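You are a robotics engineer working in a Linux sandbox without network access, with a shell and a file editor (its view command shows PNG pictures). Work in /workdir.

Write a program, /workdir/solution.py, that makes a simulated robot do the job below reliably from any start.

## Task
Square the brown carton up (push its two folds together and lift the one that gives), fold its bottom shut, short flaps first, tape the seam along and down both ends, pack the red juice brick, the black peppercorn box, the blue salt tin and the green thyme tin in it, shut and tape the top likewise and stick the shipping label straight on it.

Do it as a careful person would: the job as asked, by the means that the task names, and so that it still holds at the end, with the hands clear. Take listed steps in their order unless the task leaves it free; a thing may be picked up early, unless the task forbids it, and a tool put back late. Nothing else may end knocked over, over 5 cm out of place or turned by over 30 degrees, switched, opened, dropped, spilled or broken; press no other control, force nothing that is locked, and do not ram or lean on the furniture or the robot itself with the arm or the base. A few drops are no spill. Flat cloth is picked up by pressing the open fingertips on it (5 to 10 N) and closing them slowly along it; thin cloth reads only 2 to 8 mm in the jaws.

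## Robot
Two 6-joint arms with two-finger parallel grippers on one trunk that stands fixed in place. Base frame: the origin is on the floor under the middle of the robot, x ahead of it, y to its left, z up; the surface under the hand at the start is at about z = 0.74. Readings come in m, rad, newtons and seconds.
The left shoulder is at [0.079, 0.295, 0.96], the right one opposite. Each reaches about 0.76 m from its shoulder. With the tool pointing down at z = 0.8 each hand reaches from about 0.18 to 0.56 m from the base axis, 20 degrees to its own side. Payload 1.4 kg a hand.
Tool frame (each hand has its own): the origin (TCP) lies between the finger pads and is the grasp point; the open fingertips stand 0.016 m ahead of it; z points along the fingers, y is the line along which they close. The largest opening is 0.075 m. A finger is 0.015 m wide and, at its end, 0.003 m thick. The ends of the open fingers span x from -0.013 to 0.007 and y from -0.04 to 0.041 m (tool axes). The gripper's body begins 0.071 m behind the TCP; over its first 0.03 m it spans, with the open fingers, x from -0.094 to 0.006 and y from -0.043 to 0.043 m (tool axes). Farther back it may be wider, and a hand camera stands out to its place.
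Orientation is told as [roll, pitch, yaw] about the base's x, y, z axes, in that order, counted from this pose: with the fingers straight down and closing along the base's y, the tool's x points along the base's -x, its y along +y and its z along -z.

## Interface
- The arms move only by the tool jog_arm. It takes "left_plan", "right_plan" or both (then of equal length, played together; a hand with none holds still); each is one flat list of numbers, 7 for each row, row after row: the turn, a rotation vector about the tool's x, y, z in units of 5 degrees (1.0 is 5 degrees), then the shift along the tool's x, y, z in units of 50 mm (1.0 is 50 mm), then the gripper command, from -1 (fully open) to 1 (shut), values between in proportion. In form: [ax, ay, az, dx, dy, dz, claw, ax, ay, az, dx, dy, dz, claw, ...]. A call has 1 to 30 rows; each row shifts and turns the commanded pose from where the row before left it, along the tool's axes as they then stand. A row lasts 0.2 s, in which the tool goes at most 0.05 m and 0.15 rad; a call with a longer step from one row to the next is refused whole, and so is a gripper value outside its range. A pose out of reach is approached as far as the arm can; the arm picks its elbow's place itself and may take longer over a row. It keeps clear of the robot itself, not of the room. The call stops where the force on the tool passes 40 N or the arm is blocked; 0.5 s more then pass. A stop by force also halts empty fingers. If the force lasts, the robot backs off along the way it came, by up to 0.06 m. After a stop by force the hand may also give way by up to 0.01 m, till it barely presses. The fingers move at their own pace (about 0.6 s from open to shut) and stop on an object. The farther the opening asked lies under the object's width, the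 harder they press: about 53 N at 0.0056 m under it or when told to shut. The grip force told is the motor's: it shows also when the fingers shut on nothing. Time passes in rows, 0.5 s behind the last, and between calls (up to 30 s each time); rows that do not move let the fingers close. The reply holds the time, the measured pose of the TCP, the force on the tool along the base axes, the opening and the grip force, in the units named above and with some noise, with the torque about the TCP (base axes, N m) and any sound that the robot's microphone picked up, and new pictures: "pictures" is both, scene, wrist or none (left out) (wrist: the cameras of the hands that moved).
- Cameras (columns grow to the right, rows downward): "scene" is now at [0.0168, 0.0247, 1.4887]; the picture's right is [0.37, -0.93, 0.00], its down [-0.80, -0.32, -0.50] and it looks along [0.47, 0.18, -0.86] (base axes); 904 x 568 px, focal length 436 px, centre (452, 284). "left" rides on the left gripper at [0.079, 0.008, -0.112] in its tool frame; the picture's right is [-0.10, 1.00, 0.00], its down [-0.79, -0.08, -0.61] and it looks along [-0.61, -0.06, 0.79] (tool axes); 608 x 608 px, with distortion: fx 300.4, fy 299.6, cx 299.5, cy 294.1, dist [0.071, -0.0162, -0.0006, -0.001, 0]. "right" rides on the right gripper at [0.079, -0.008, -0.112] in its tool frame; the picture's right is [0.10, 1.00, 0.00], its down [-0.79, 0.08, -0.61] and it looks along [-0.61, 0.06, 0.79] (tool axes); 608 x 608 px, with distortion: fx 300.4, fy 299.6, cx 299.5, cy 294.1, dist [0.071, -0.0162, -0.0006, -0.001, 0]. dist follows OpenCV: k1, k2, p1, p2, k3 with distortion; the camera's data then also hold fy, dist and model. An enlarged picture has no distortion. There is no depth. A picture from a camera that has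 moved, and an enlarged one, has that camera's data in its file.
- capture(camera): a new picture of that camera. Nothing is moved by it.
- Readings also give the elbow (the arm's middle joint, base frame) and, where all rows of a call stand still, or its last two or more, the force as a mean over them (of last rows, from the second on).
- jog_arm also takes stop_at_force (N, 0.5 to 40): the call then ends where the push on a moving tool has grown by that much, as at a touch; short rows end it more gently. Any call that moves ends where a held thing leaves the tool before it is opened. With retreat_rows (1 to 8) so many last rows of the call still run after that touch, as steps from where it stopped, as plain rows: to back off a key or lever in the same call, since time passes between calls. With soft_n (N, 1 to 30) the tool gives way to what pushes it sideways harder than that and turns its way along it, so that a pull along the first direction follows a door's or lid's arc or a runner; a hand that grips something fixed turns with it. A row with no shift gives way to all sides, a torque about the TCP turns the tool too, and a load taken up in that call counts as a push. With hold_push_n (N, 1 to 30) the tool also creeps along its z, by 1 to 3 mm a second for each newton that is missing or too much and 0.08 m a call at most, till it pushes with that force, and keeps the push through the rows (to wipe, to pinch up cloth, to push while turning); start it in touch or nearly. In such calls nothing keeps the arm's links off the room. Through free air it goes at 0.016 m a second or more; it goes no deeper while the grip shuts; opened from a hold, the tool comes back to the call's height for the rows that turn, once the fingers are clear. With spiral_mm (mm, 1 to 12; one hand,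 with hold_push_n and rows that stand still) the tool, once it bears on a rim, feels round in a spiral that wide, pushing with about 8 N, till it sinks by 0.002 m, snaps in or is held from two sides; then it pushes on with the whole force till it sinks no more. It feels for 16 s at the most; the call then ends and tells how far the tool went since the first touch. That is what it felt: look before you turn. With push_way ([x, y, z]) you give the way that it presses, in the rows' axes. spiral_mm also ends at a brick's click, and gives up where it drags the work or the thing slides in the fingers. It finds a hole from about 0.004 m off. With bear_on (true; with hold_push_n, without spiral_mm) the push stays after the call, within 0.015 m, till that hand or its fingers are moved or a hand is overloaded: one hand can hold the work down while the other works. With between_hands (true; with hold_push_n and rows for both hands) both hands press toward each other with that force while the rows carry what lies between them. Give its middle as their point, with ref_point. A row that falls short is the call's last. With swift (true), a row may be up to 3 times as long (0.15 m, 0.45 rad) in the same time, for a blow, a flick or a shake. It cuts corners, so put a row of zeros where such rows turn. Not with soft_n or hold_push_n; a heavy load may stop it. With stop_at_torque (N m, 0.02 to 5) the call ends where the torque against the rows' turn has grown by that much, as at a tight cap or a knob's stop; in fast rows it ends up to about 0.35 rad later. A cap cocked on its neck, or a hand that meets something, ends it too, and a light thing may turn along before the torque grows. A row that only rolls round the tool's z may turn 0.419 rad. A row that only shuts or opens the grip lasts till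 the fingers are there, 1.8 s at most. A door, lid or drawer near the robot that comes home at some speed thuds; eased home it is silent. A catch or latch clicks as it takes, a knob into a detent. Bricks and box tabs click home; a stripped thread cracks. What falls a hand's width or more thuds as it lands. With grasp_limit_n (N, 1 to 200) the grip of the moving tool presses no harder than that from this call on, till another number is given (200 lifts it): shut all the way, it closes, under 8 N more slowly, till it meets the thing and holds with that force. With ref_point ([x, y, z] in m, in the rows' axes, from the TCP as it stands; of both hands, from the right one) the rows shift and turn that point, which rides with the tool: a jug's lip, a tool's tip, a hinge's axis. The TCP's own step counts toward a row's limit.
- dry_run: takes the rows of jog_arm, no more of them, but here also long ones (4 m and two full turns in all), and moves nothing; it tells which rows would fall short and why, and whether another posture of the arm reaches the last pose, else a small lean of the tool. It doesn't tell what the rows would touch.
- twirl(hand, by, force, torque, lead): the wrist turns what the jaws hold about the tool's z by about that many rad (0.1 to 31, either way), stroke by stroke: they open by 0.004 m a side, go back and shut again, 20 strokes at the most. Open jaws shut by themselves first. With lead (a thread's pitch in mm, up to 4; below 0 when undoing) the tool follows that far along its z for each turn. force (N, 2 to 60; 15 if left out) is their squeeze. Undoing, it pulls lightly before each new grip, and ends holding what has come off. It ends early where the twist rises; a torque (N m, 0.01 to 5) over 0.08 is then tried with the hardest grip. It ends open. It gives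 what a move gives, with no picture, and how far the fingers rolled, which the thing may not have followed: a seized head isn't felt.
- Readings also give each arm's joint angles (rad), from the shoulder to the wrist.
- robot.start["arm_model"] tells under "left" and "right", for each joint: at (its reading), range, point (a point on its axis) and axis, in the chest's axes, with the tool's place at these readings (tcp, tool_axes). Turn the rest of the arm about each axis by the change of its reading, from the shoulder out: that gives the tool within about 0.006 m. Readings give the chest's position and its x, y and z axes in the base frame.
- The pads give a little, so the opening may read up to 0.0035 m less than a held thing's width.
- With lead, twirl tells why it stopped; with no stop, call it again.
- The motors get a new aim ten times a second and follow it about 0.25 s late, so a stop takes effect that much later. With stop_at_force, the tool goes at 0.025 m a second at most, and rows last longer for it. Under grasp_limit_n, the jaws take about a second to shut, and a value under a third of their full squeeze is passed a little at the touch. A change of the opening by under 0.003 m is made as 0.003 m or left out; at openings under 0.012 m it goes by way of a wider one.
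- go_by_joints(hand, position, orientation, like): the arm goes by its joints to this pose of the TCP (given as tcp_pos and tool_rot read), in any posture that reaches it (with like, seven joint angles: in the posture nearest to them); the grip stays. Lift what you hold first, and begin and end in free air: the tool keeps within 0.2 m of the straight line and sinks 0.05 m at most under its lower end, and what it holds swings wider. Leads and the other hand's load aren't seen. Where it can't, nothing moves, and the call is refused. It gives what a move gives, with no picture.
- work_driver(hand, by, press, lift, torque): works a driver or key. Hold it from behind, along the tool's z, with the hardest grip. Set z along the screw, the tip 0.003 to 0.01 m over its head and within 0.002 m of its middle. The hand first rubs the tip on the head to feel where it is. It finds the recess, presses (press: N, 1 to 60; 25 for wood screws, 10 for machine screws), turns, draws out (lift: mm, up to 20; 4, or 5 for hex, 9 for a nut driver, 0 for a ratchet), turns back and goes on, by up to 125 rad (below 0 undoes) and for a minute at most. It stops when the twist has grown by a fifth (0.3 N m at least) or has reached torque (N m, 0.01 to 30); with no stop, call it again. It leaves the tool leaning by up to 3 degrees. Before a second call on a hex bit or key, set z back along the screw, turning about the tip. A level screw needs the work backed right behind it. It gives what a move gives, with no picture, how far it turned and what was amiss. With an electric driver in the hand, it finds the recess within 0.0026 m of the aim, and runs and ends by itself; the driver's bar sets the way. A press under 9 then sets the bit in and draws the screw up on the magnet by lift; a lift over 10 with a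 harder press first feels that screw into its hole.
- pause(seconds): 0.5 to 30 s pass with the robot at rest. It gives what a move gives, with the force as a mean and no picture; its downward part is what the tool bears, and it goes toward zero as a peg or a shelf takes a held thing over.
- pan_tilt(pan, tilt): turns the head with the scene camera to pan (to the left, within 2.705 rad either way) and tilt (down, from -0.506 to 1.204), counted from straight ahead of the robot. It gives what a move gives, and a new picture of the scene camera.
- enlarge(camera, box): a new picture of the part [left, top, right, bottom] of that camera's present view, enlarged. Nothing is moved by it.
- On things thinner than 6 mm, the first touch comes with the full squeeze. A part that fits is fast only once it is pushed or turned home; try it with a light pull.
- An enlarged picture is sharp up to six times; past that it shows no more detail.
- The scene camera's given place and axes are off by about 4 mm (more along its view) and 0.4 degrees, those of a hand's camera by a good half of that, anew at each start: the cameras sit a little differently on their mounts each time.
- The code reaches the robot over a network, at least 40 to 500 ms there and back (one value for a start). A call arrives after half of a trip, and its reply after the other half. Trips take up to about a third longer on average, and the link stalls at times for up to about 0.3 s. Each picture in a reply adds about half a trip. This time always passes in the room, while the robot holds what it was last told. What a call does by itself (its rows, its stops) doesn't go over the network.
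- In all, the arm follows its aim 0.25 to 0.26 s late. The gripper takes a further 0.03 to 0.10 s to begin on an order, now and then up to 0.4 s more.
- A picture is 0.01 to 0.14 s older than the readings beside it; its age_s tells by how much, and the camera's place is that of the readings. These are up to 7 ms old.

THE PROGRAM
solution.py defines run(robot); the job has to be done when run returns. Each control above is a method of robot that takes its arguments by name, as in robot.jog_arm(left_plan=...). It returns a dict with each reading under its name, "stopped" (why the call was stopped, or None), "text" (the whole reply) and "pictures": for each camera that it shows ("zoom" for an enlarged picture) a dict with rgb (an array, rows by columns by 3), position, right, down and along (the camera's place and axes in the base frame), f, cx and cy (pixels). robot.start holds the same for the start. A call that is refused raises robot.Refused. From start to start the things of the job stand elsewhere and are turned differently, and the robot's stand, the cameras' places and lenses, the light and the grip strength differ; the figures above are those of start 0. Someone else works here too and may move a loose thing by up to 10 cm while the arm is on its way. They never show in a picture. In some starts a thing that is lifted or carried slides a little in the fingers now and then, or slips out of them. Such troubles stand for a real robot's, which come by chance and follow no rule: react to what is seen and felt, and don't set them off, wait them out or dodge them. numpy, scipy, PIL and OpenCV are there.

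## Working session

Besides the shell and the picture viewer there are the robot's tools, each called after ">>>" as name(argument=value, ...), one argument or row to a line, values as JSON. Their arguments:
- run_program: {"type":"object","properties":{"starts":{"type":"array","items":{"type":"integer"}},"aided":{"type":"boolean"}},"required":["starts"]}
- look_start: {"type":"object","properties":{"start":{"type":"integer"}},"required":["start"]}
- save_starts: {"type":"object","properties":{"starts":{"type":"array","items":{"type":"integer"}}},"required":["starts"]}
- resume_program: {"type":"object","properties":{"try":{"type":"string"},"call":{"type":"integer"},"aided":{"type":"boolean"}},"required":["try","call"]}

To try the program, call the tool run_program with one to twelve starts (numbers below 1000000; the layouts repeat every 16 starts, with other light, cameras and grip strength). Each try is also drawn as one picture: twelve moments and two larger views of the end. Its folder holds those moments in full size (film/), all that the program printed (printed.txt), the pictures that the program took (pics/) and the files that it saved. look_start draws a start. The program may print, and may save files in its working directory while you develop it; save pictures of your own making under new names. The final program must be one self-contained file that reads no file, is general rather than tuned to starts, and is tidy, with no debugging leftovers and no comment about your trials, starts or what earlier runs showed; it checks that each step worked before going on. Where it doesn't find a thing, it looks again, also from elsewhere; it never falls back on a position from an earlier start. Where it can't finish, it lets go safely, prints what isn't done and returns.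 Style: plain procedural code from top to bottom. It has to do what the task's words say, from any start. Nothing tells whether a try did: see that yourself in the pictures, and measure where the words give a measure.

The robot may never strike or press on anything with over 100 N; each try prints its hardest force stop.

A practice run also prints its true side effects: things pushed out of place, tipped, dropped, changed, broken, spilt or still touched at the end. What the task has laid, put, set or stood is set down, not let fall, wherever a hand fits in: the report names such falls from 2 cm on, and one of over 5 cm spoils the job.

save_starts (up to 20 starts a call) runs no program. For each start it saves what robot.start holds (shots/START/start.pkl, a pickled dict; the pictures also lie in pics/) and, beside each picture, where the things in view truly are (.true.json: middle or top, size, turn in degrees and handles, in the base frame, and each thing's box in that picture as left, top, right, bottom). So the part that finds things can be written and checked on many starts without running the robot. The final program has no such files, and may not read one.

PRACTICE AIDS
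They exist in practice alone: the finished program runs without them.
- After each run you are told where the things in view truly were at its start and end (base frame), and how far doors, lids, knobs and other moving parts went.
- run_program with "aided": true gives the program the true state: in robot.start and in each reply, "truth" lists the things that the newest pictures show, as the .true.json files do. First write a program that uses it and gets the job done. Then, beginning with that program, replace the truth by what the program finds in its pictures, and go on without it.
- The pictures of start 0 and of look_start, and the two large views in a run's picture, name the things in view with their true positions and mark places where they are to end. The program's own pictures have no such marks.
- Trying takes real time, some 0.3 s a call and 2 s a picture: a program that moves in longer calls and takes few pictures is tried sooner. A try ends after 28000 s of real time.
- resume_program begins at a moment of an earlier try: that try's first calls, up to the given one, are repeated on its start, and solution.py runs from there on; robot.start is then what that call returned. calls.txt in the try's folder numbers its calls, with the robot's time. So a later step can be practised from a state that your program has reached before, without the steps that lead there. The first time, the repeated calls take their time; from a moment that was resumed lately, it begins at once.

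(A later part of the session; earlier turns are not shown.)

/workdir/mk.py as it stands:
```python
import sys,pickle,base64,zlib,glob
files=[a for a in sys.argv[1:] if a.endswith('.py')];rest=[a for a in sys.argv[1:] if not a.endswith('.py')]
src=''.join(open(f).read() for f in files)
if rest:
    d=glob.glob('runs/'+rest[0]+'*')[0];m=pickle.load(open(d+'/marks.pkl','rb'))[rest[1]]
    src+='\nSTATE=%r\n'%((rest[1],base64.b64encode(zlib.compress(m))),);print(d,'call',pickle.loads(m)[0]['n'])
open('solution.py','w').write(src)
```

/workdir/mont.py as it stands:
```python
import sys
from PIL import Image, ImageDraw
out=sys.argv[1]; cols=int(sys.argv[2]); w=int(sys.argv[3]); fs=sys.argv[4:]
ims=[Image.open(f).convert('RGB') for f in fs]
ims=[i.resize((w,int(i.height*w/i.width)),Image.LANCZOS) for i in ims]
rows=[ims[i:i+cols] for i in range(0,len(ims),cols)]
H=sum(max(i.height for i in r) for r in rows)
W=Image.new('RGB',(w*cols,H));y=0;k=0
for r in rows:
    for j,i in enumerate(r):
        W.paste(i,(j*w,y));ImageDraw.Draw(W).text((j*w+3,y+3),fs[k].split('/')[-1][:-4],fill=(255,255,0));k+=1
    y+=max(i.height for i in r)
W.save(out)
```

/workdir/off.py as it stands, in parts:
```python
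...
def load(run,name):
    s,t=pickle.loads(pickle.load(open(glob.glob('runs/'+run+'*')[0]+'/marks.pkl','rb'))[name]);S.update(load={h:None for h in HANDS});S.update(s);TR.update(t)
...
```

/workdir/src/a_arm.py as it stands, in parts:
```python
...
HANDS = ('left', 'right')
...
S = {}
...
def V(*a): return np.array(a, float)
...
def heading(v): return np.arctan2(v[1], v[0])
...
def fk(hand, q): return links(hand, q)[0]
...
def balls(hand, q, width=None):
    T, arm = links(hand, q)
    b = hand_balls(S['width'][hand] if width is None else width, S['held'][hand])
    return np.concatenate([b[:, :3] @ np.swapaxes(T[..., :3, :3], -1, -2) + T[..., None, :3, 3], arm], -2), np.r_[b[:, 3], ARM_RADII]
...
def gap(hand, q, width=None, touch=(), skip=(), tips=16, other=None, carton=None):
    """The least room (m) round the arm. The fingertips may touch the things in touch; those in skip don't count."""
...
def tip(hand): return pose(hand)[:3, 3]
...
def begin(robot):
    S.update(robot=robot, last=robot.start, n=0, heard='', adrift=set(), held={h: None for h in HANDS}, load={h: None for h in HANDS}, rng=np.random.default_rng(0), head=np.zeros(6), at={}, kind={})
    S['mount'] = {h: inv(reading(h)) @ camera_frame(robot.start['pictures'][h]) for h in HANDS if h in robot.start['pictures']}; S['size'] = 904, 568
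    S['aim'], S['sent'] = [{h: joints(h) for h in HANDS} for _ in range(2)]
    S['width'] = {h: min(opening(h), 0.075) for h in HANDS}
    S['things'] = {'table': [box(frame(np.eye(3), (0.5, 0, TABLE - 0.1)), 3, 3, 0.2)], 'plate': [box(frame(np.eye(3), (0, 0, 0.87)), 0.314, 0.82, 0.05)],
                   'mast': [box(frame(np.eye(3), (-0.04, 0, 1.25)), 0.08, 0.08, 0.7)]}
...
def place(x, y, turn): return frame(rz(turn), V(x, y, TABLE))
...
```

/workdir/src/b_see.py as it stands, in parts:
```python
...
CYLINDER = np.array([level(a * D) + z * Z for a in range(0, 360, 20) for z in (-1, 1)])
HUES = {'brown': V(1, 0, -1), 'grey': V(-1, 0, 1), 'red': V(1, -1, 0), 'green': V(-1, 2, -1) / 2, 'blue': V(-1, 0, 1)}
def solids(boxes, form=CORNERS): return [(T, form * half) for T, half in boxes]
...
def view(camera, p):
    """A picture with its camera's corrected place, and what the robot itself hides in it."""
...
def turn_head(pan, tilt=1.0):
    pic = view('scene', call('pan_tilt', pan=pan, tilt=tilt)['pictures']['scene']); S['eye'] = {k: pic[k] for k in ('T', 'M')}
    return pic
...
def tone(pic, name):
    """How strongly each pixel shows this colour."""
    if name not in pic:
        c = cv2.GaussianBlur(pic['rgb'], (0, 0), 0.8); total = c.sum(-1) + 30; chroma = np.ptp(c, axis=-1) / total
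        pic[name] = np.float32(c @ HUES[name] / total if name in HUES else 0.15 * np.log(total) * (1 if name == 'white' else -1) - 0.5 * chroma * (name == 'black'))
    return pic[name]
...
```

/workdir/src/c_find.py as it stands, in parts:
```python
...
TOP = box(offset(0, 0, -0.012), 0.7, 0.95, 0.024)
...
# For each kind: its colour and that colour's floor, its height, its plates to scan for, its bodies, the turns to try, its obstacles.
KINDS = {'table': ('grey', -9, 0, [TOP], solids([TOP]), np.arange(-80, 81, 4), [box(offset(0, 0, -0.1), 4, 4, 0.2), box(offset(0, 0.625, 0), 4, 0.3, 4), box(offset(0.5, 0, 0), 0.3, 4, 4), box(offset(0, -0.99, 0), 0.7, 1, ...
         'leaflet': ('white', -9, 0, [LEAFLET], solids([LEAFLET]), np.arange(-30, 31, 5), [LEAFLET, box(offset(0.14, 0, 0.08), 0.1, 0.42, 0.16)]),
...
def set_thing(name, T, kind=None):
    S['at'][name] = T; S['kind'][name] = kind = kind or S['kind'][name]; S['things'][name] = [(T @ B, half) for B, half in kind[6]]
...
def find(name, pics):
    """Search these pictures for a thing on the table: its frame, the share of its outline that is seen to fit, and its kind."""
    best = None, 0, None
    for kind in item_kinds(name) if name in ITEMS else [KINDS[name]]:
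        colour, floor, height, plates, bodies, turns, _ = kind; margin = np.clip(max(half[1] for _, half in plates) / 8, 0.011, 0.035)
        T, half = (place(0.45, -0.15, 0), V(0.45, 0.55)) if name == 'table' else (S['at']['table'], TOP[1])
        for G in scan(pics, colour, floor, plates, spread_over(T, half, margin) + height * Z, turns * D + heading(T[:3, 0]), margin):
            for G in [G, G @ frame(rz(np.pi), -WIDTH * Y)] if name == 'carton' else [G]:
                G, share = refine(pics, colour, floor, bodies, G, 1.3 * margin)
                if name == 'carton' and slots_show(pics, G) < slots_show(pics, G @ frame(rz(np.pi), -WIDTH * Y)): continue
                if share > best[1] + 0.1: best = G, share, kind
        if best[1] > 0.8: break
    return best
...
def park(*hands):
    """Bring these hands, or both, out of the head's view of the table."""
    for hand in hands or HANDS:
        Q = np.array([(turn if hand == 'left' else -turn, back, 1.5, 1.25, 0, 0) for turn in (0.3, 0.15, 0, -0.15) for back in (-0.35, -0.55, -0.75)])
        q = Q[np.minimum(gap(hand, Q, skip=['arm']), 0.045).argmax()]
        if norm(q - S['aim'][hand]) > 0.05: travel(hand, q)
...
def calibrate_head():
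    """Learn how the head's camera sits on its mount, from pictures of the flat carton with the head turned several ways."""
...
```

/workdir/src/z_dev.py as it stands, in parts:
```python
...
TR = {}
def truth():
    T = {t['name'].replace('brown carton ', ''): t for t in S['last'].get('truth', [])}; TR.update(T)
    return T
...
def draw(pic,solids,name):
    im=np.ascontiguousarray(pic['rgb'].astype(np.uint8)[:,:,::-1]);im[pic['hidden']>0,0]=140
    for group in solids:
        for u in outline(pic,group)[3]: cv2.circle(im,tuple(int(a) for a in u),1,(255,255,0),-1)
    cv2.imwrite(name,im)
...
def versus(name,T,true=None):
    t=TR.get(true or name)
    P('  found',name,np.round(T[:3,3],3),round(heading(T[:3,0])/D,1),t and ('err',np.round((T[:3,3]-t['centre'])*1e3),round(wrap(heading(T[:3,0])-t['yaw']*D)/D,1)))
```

View /workdir/v/a.png

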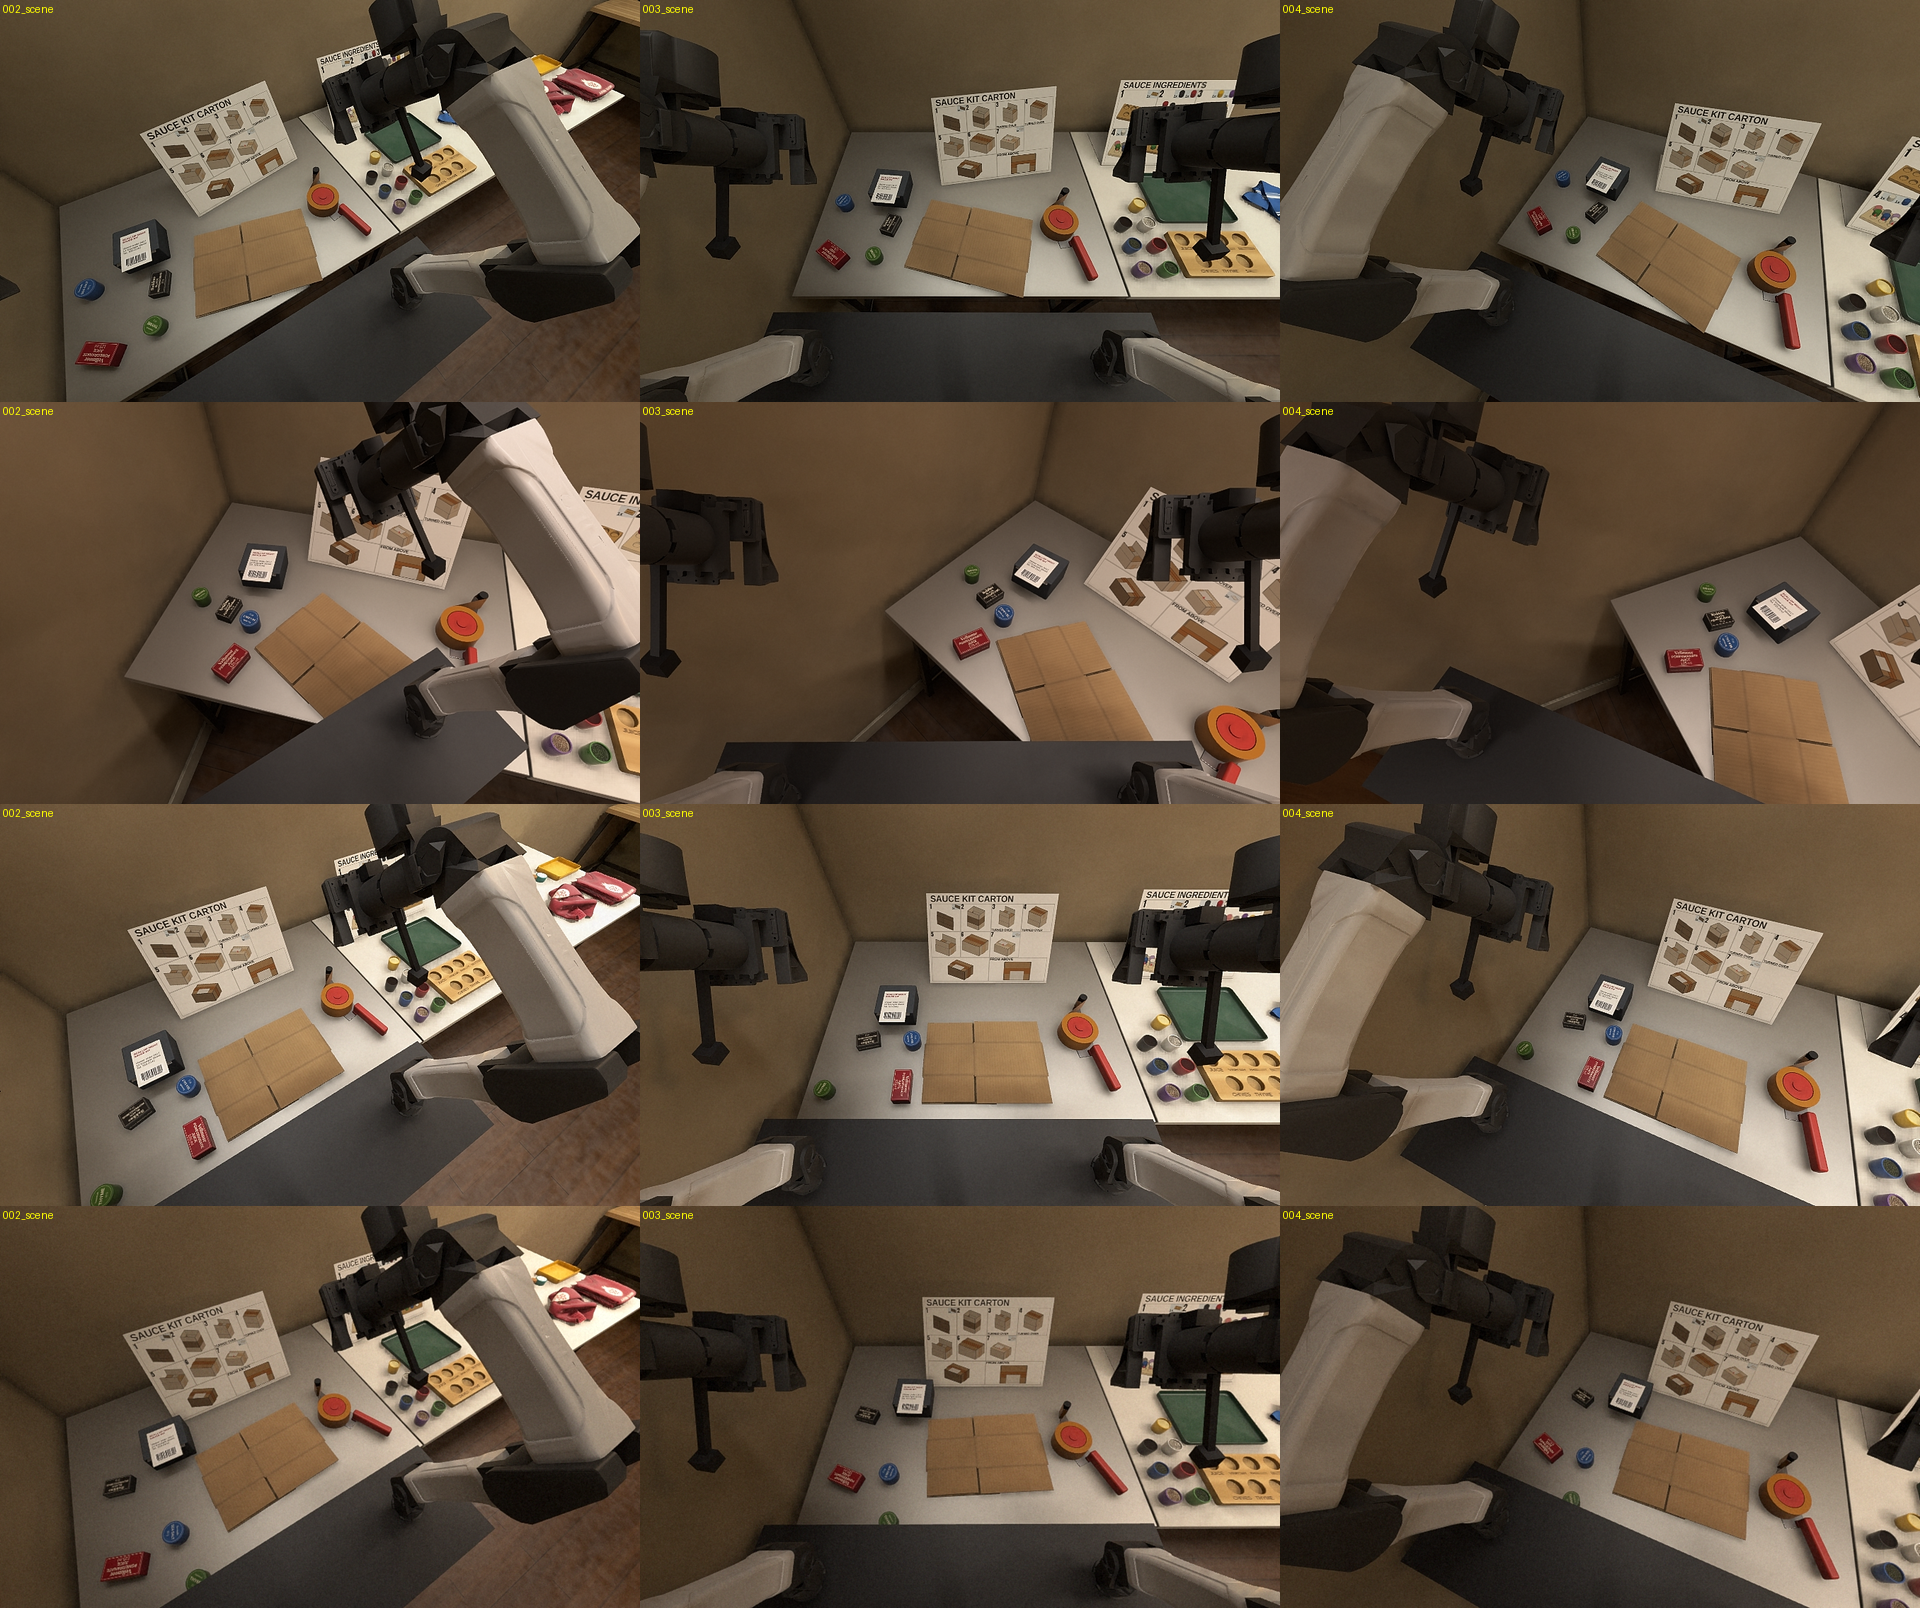

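```bash
cd /workdir && cat > t3.py <<'E'
import json,glob,time,sys,pickle
for f in ('src/a_arm.py','src/b_see.py','src/z_dev.py','src/c_find.py'): exec(open(f).read())
def P(*a): print(*a)
class R: pass
for i in map(int,sys.argv[1:]):
    r=R();r.start=pickle.load(open(f'shots/{i}/start.pkl','rb'));begin(r)
    pic=view('scene',r.start['pictures']['scene'])
    t=time.time();T,s,k=find('table',[pic])
    print(i,r.start['head pan, tilt'] if 'head pan, tilt' in r.start else '',np.round(tip('left'),2),np.round(tip('right'),2),T is not None and (np.round(T[:2,3],3),round(heading(T[:3,0])/D,1)),round(s,2),round(time.time()-t,1))
    draw(pic,[[(T@B,p) for B,p in k[4]]] if k else [],'v/f%d.png'%i)
E
python t3.py $(seq 0 15); python mont.py v/a.png 4 480 v/f{0,1,2,3,4,5,6,7,8,9,10,11,12,13,14,15}.png
```

```text
0 [0.375, 1.044] [0.32 0.23 0.99] [ 0.32 -0.08  0.93] (array([ 0.723, -0.096]), np.float64(72.5)) 0.13 0.1
1 [0.517, 1.059] [0.3  0.26 0.96] [ 0.27 -0.    0.93] (array([ 0.595, -0.129]), np.float64(-0.1)) 0.59 0.1
2 [-0.23, 1.051] [ 0.27 -0.    0.94] [ 0.34 -0.27  0.94] False 0 0.1
3 [0.284, 1.056] [0.28 0.18 0.98] [ 0.32 -0.08  0.93] (array([0.593, 0.165]), np.float64(-0.2)) 0.69 0.1
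4 [0.26, 1.147] [0.35 0.33 0.93] [ 0.27 -0.01  0.94] (array([ 0.647, -0.15 ]), np.float64(-0.0)) 0.45 0.1
5 [0.304, 1.063] [0.28 0.27 1.  ] [ 0.27 -0.05  0.94] (array([ 0.786, -0.031]), np.float64(79.5)) 0.1 0.1
6 [0.248, 0.956] [0.28 0.28 0.94] [0.27 0.02 0.96] (array([ 0.768, -0.399]), np.float64(80.3)) 0.13 0.1
7 [0.136, 1.112] [0.32 0.23 0.98] [ 0.27 -0.02  0.93] (array([ 0.711, -0.031]), np.float64(66.6)) 0.12 0.1
8 [-0.122, 1.124] [0.27 0.03 0.94] [ 0.3  -0.25  1.  ] (array([ 0.71 , -0.605]), np.float64(46.0)) 0.46 0.1
9 [-0.192, 1.119] [0.27 0.   0.94] [ 0.35 -0.29  0.94] (array([0.784, 0.122]), np.float64(-43.8)) 0.35 0.1
10 [0.429, 1.096] [0.31 0.24 0.99] [ 0.27 -0.    0.93] (array([0.783, 0.047]), np.float64(85.8)) 0.17 0.1
11 [0.382, 1.007] [0.26 0.29 0.98] [ 0.27 -0.02  0.93] (array([0.587, 0.001]), np.float64(-0.0)) 0.8 0.1
12 [0.311, 1.026] [0.29 0.31 0.94] [ 0.27 -0.02  0.93] (array([0.594, 0.21 ]), np.float64(0.0)) 0.63 0.1
13 [0.318, 1.054] [0.33 0.21 0.97] [ 0.27 -0.04  0.94] (array([0.85 , 0.144]), np.float64(85.4)) 0.31 0.1
14 [-0.054, 0.824] [0.35 0.27 0.96] [ 0.27 -0.03  0.97] (array([ 0.693, -0.17 ]), np.float64(0.7)) 0.38 0.1
15 [0.344, 0.974] [0.31 0.24 0.98] [ 0.27 -0.01  0.96] False 0 0.1
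```

View /workdir/v/a.png

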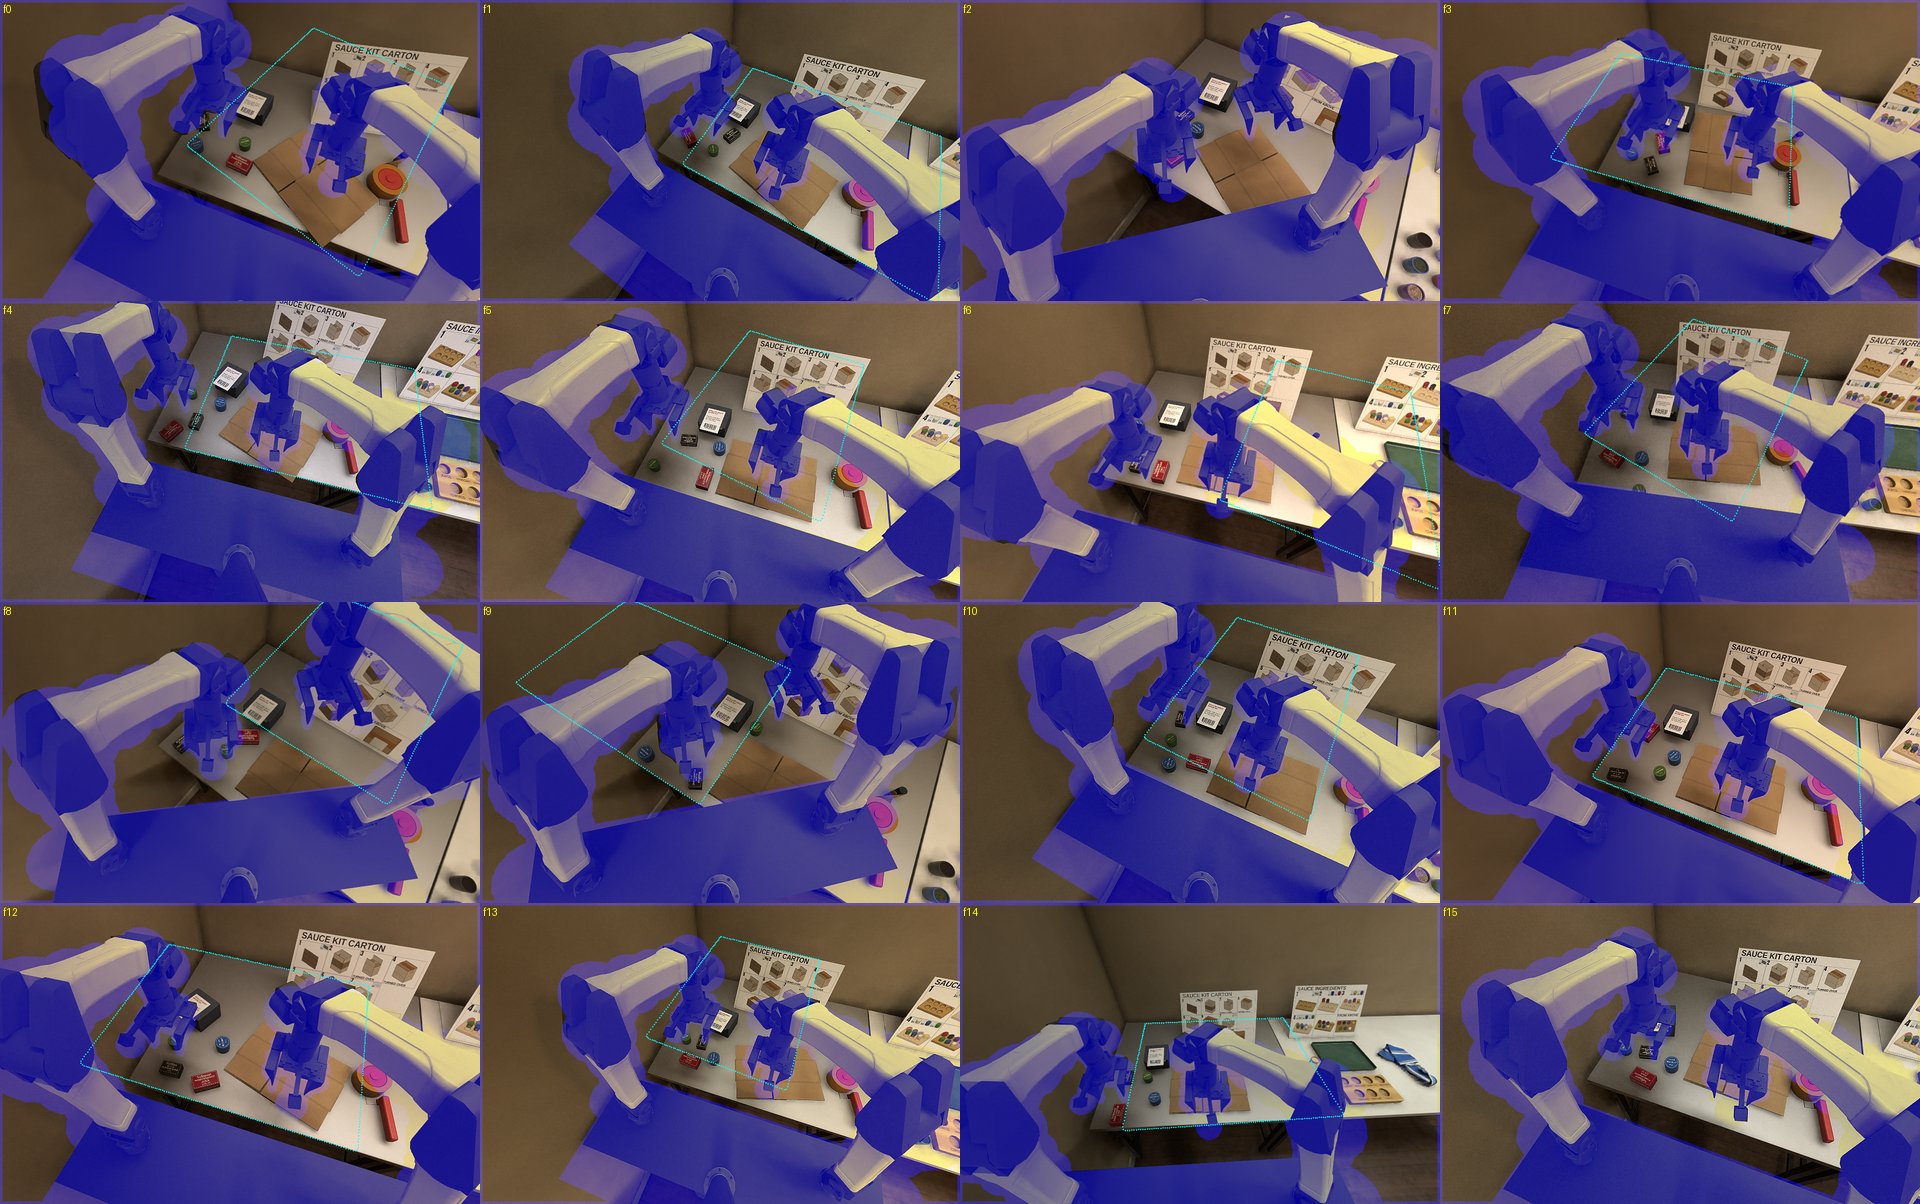

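```bash
cd /workdir && cat > /tmp/p.py <<'E'
for f in ('src/a_arm.py','src/b_see.py','src/z_dev.py','src/c_find.py'): exec(open(f).read())
S.update(width={h:0.075 for h in HANDS},held={h:None for h in HANDS})
for t in (0.3,0.15,0):
  for b in (-0.35,-0.55,-0.75):
    q=V(t,b,1.5,1.25,0,0);Pp,r=balls('left',q)
    print(t,b,np.round(fk('left',q)[:3,3],3),'ymax %.3f diag %.3f xmin %.3f'%((Pp[:,1]+r).max(),(Pp[:,0]+Pp[:,1]+r*1.414).max(),(Pp[:,0]-r).min()))
E
python /tmp/p.py
python - <<'E'
import re
s=open('/workdir/src/b_see.py').read()
s=s.replace("""        pic[name] = np.float32(c @ HUES[name] / total if name in HUES else 0.15 * np.log(total) * (1 if name == 'white' else -1) - 0.5 * chroma * (name == 'black'))""",
"""        pic[name] = np.float32(c @ HUES[name] / total if name in HUES else 0.2 * np.log(c[..., 2] + 10) if name == 'white' else -0.15 * np.log(total) - 0.5 * chroma)""")
s=s.replace("'grey': V(-1, 0, 1), ","")
open('/workdir/src/b_see.py','w').write(s)
s=open('/workdir/src/c_find.py').read()
s=s.replace("'table': ('grey'","'table': ('white'")
s=s.replace("""T, half = (place(0.45, -0.15, 0), V(0.45, 0.55)) if name == 'table' else (S['at']['table'], TOP[1])""","""T, half = (S['at']['table'], TOP[1]) if name != 'table' and 'table' in S['at'] else (place(0.45, -0.1, 0), V(0.35, 0.4))""")
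s=s.replace("""q = Q[np.minimum(gap(hand, Q, skip=['arm']), 0.045).argmax()]""","""q = Q[np.minimum(gap(hand, Q, skip=['arm']), 0.045).argmax() if 'table' in S['at'] else 7]""")
open('/workdir/src/c_find.py','w').write(s)
E
cat > x20.py <<'E'
def run(robot):
    begin(robot);truth();S['pan']=0;park()
    pics=[turn_head(p) for p in (0.5,-0.6,0)]
    T,s,k=find('carton',pics);set_thing('carton',T,k);versus('carton %.2f'%s,T,'brown carton')
    calibrate_head();versus('carton',S['at']['carton'],'brown carton')
    pics=[turn_head(p) for p in (0.5,-0.6,0)]
    pickle.dump(([{k:(v.astype(np.uint8) if k=='rgb' else v) for k,v in p.items() if k in ('rgb','T','M','hidden','told')} for p in pics],TR,{k:v for k,v in S.items() if k not in ('robot','last')}),open('survey.pkl','wb'))
E
cat > b.sh <<'E'
# b.sh xfile [run mark]
python mk.py src/*.py "$@"
E
sh b.sh x20.py
```

```text
0.3 -0.35 [0.315 0.379 1.14 ] ymax 0.441 diag 0.753 xmin -0.056
0.3 -0.55 [0.276 0.367 1.186] ymax 0.422 diag 0.675 xmin -0.114
0.3 -0.75 [0.228 0.352 1.223] ymax 0.401 diag 0.610 xmin -0.167
0.15 -0.35 [0.324 0.34  1.14 ] ymax 0.403 diag 0.731 xmin -0.058
0.15 -0.55 [0.283 0.334 1.186] ymax 0.393 diag 0.658 xmin -0.119
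0.15 -0.75 [0.234 0.326 1.223] ymax 0.383 diag 0.597 xmin -0.173
0 -0.35 [0.327 0.3   1.14 ] ymax 0.365 diag 0.701 xmin -0.059
0 -0.55 [0.286 0.3   1.186] ymax 0.365 diag 0.637 xmin -0.120
0 -0.75 [0.236 0.3   1.223] ymax 0.365 diag 0.579 xmin -0.175
```

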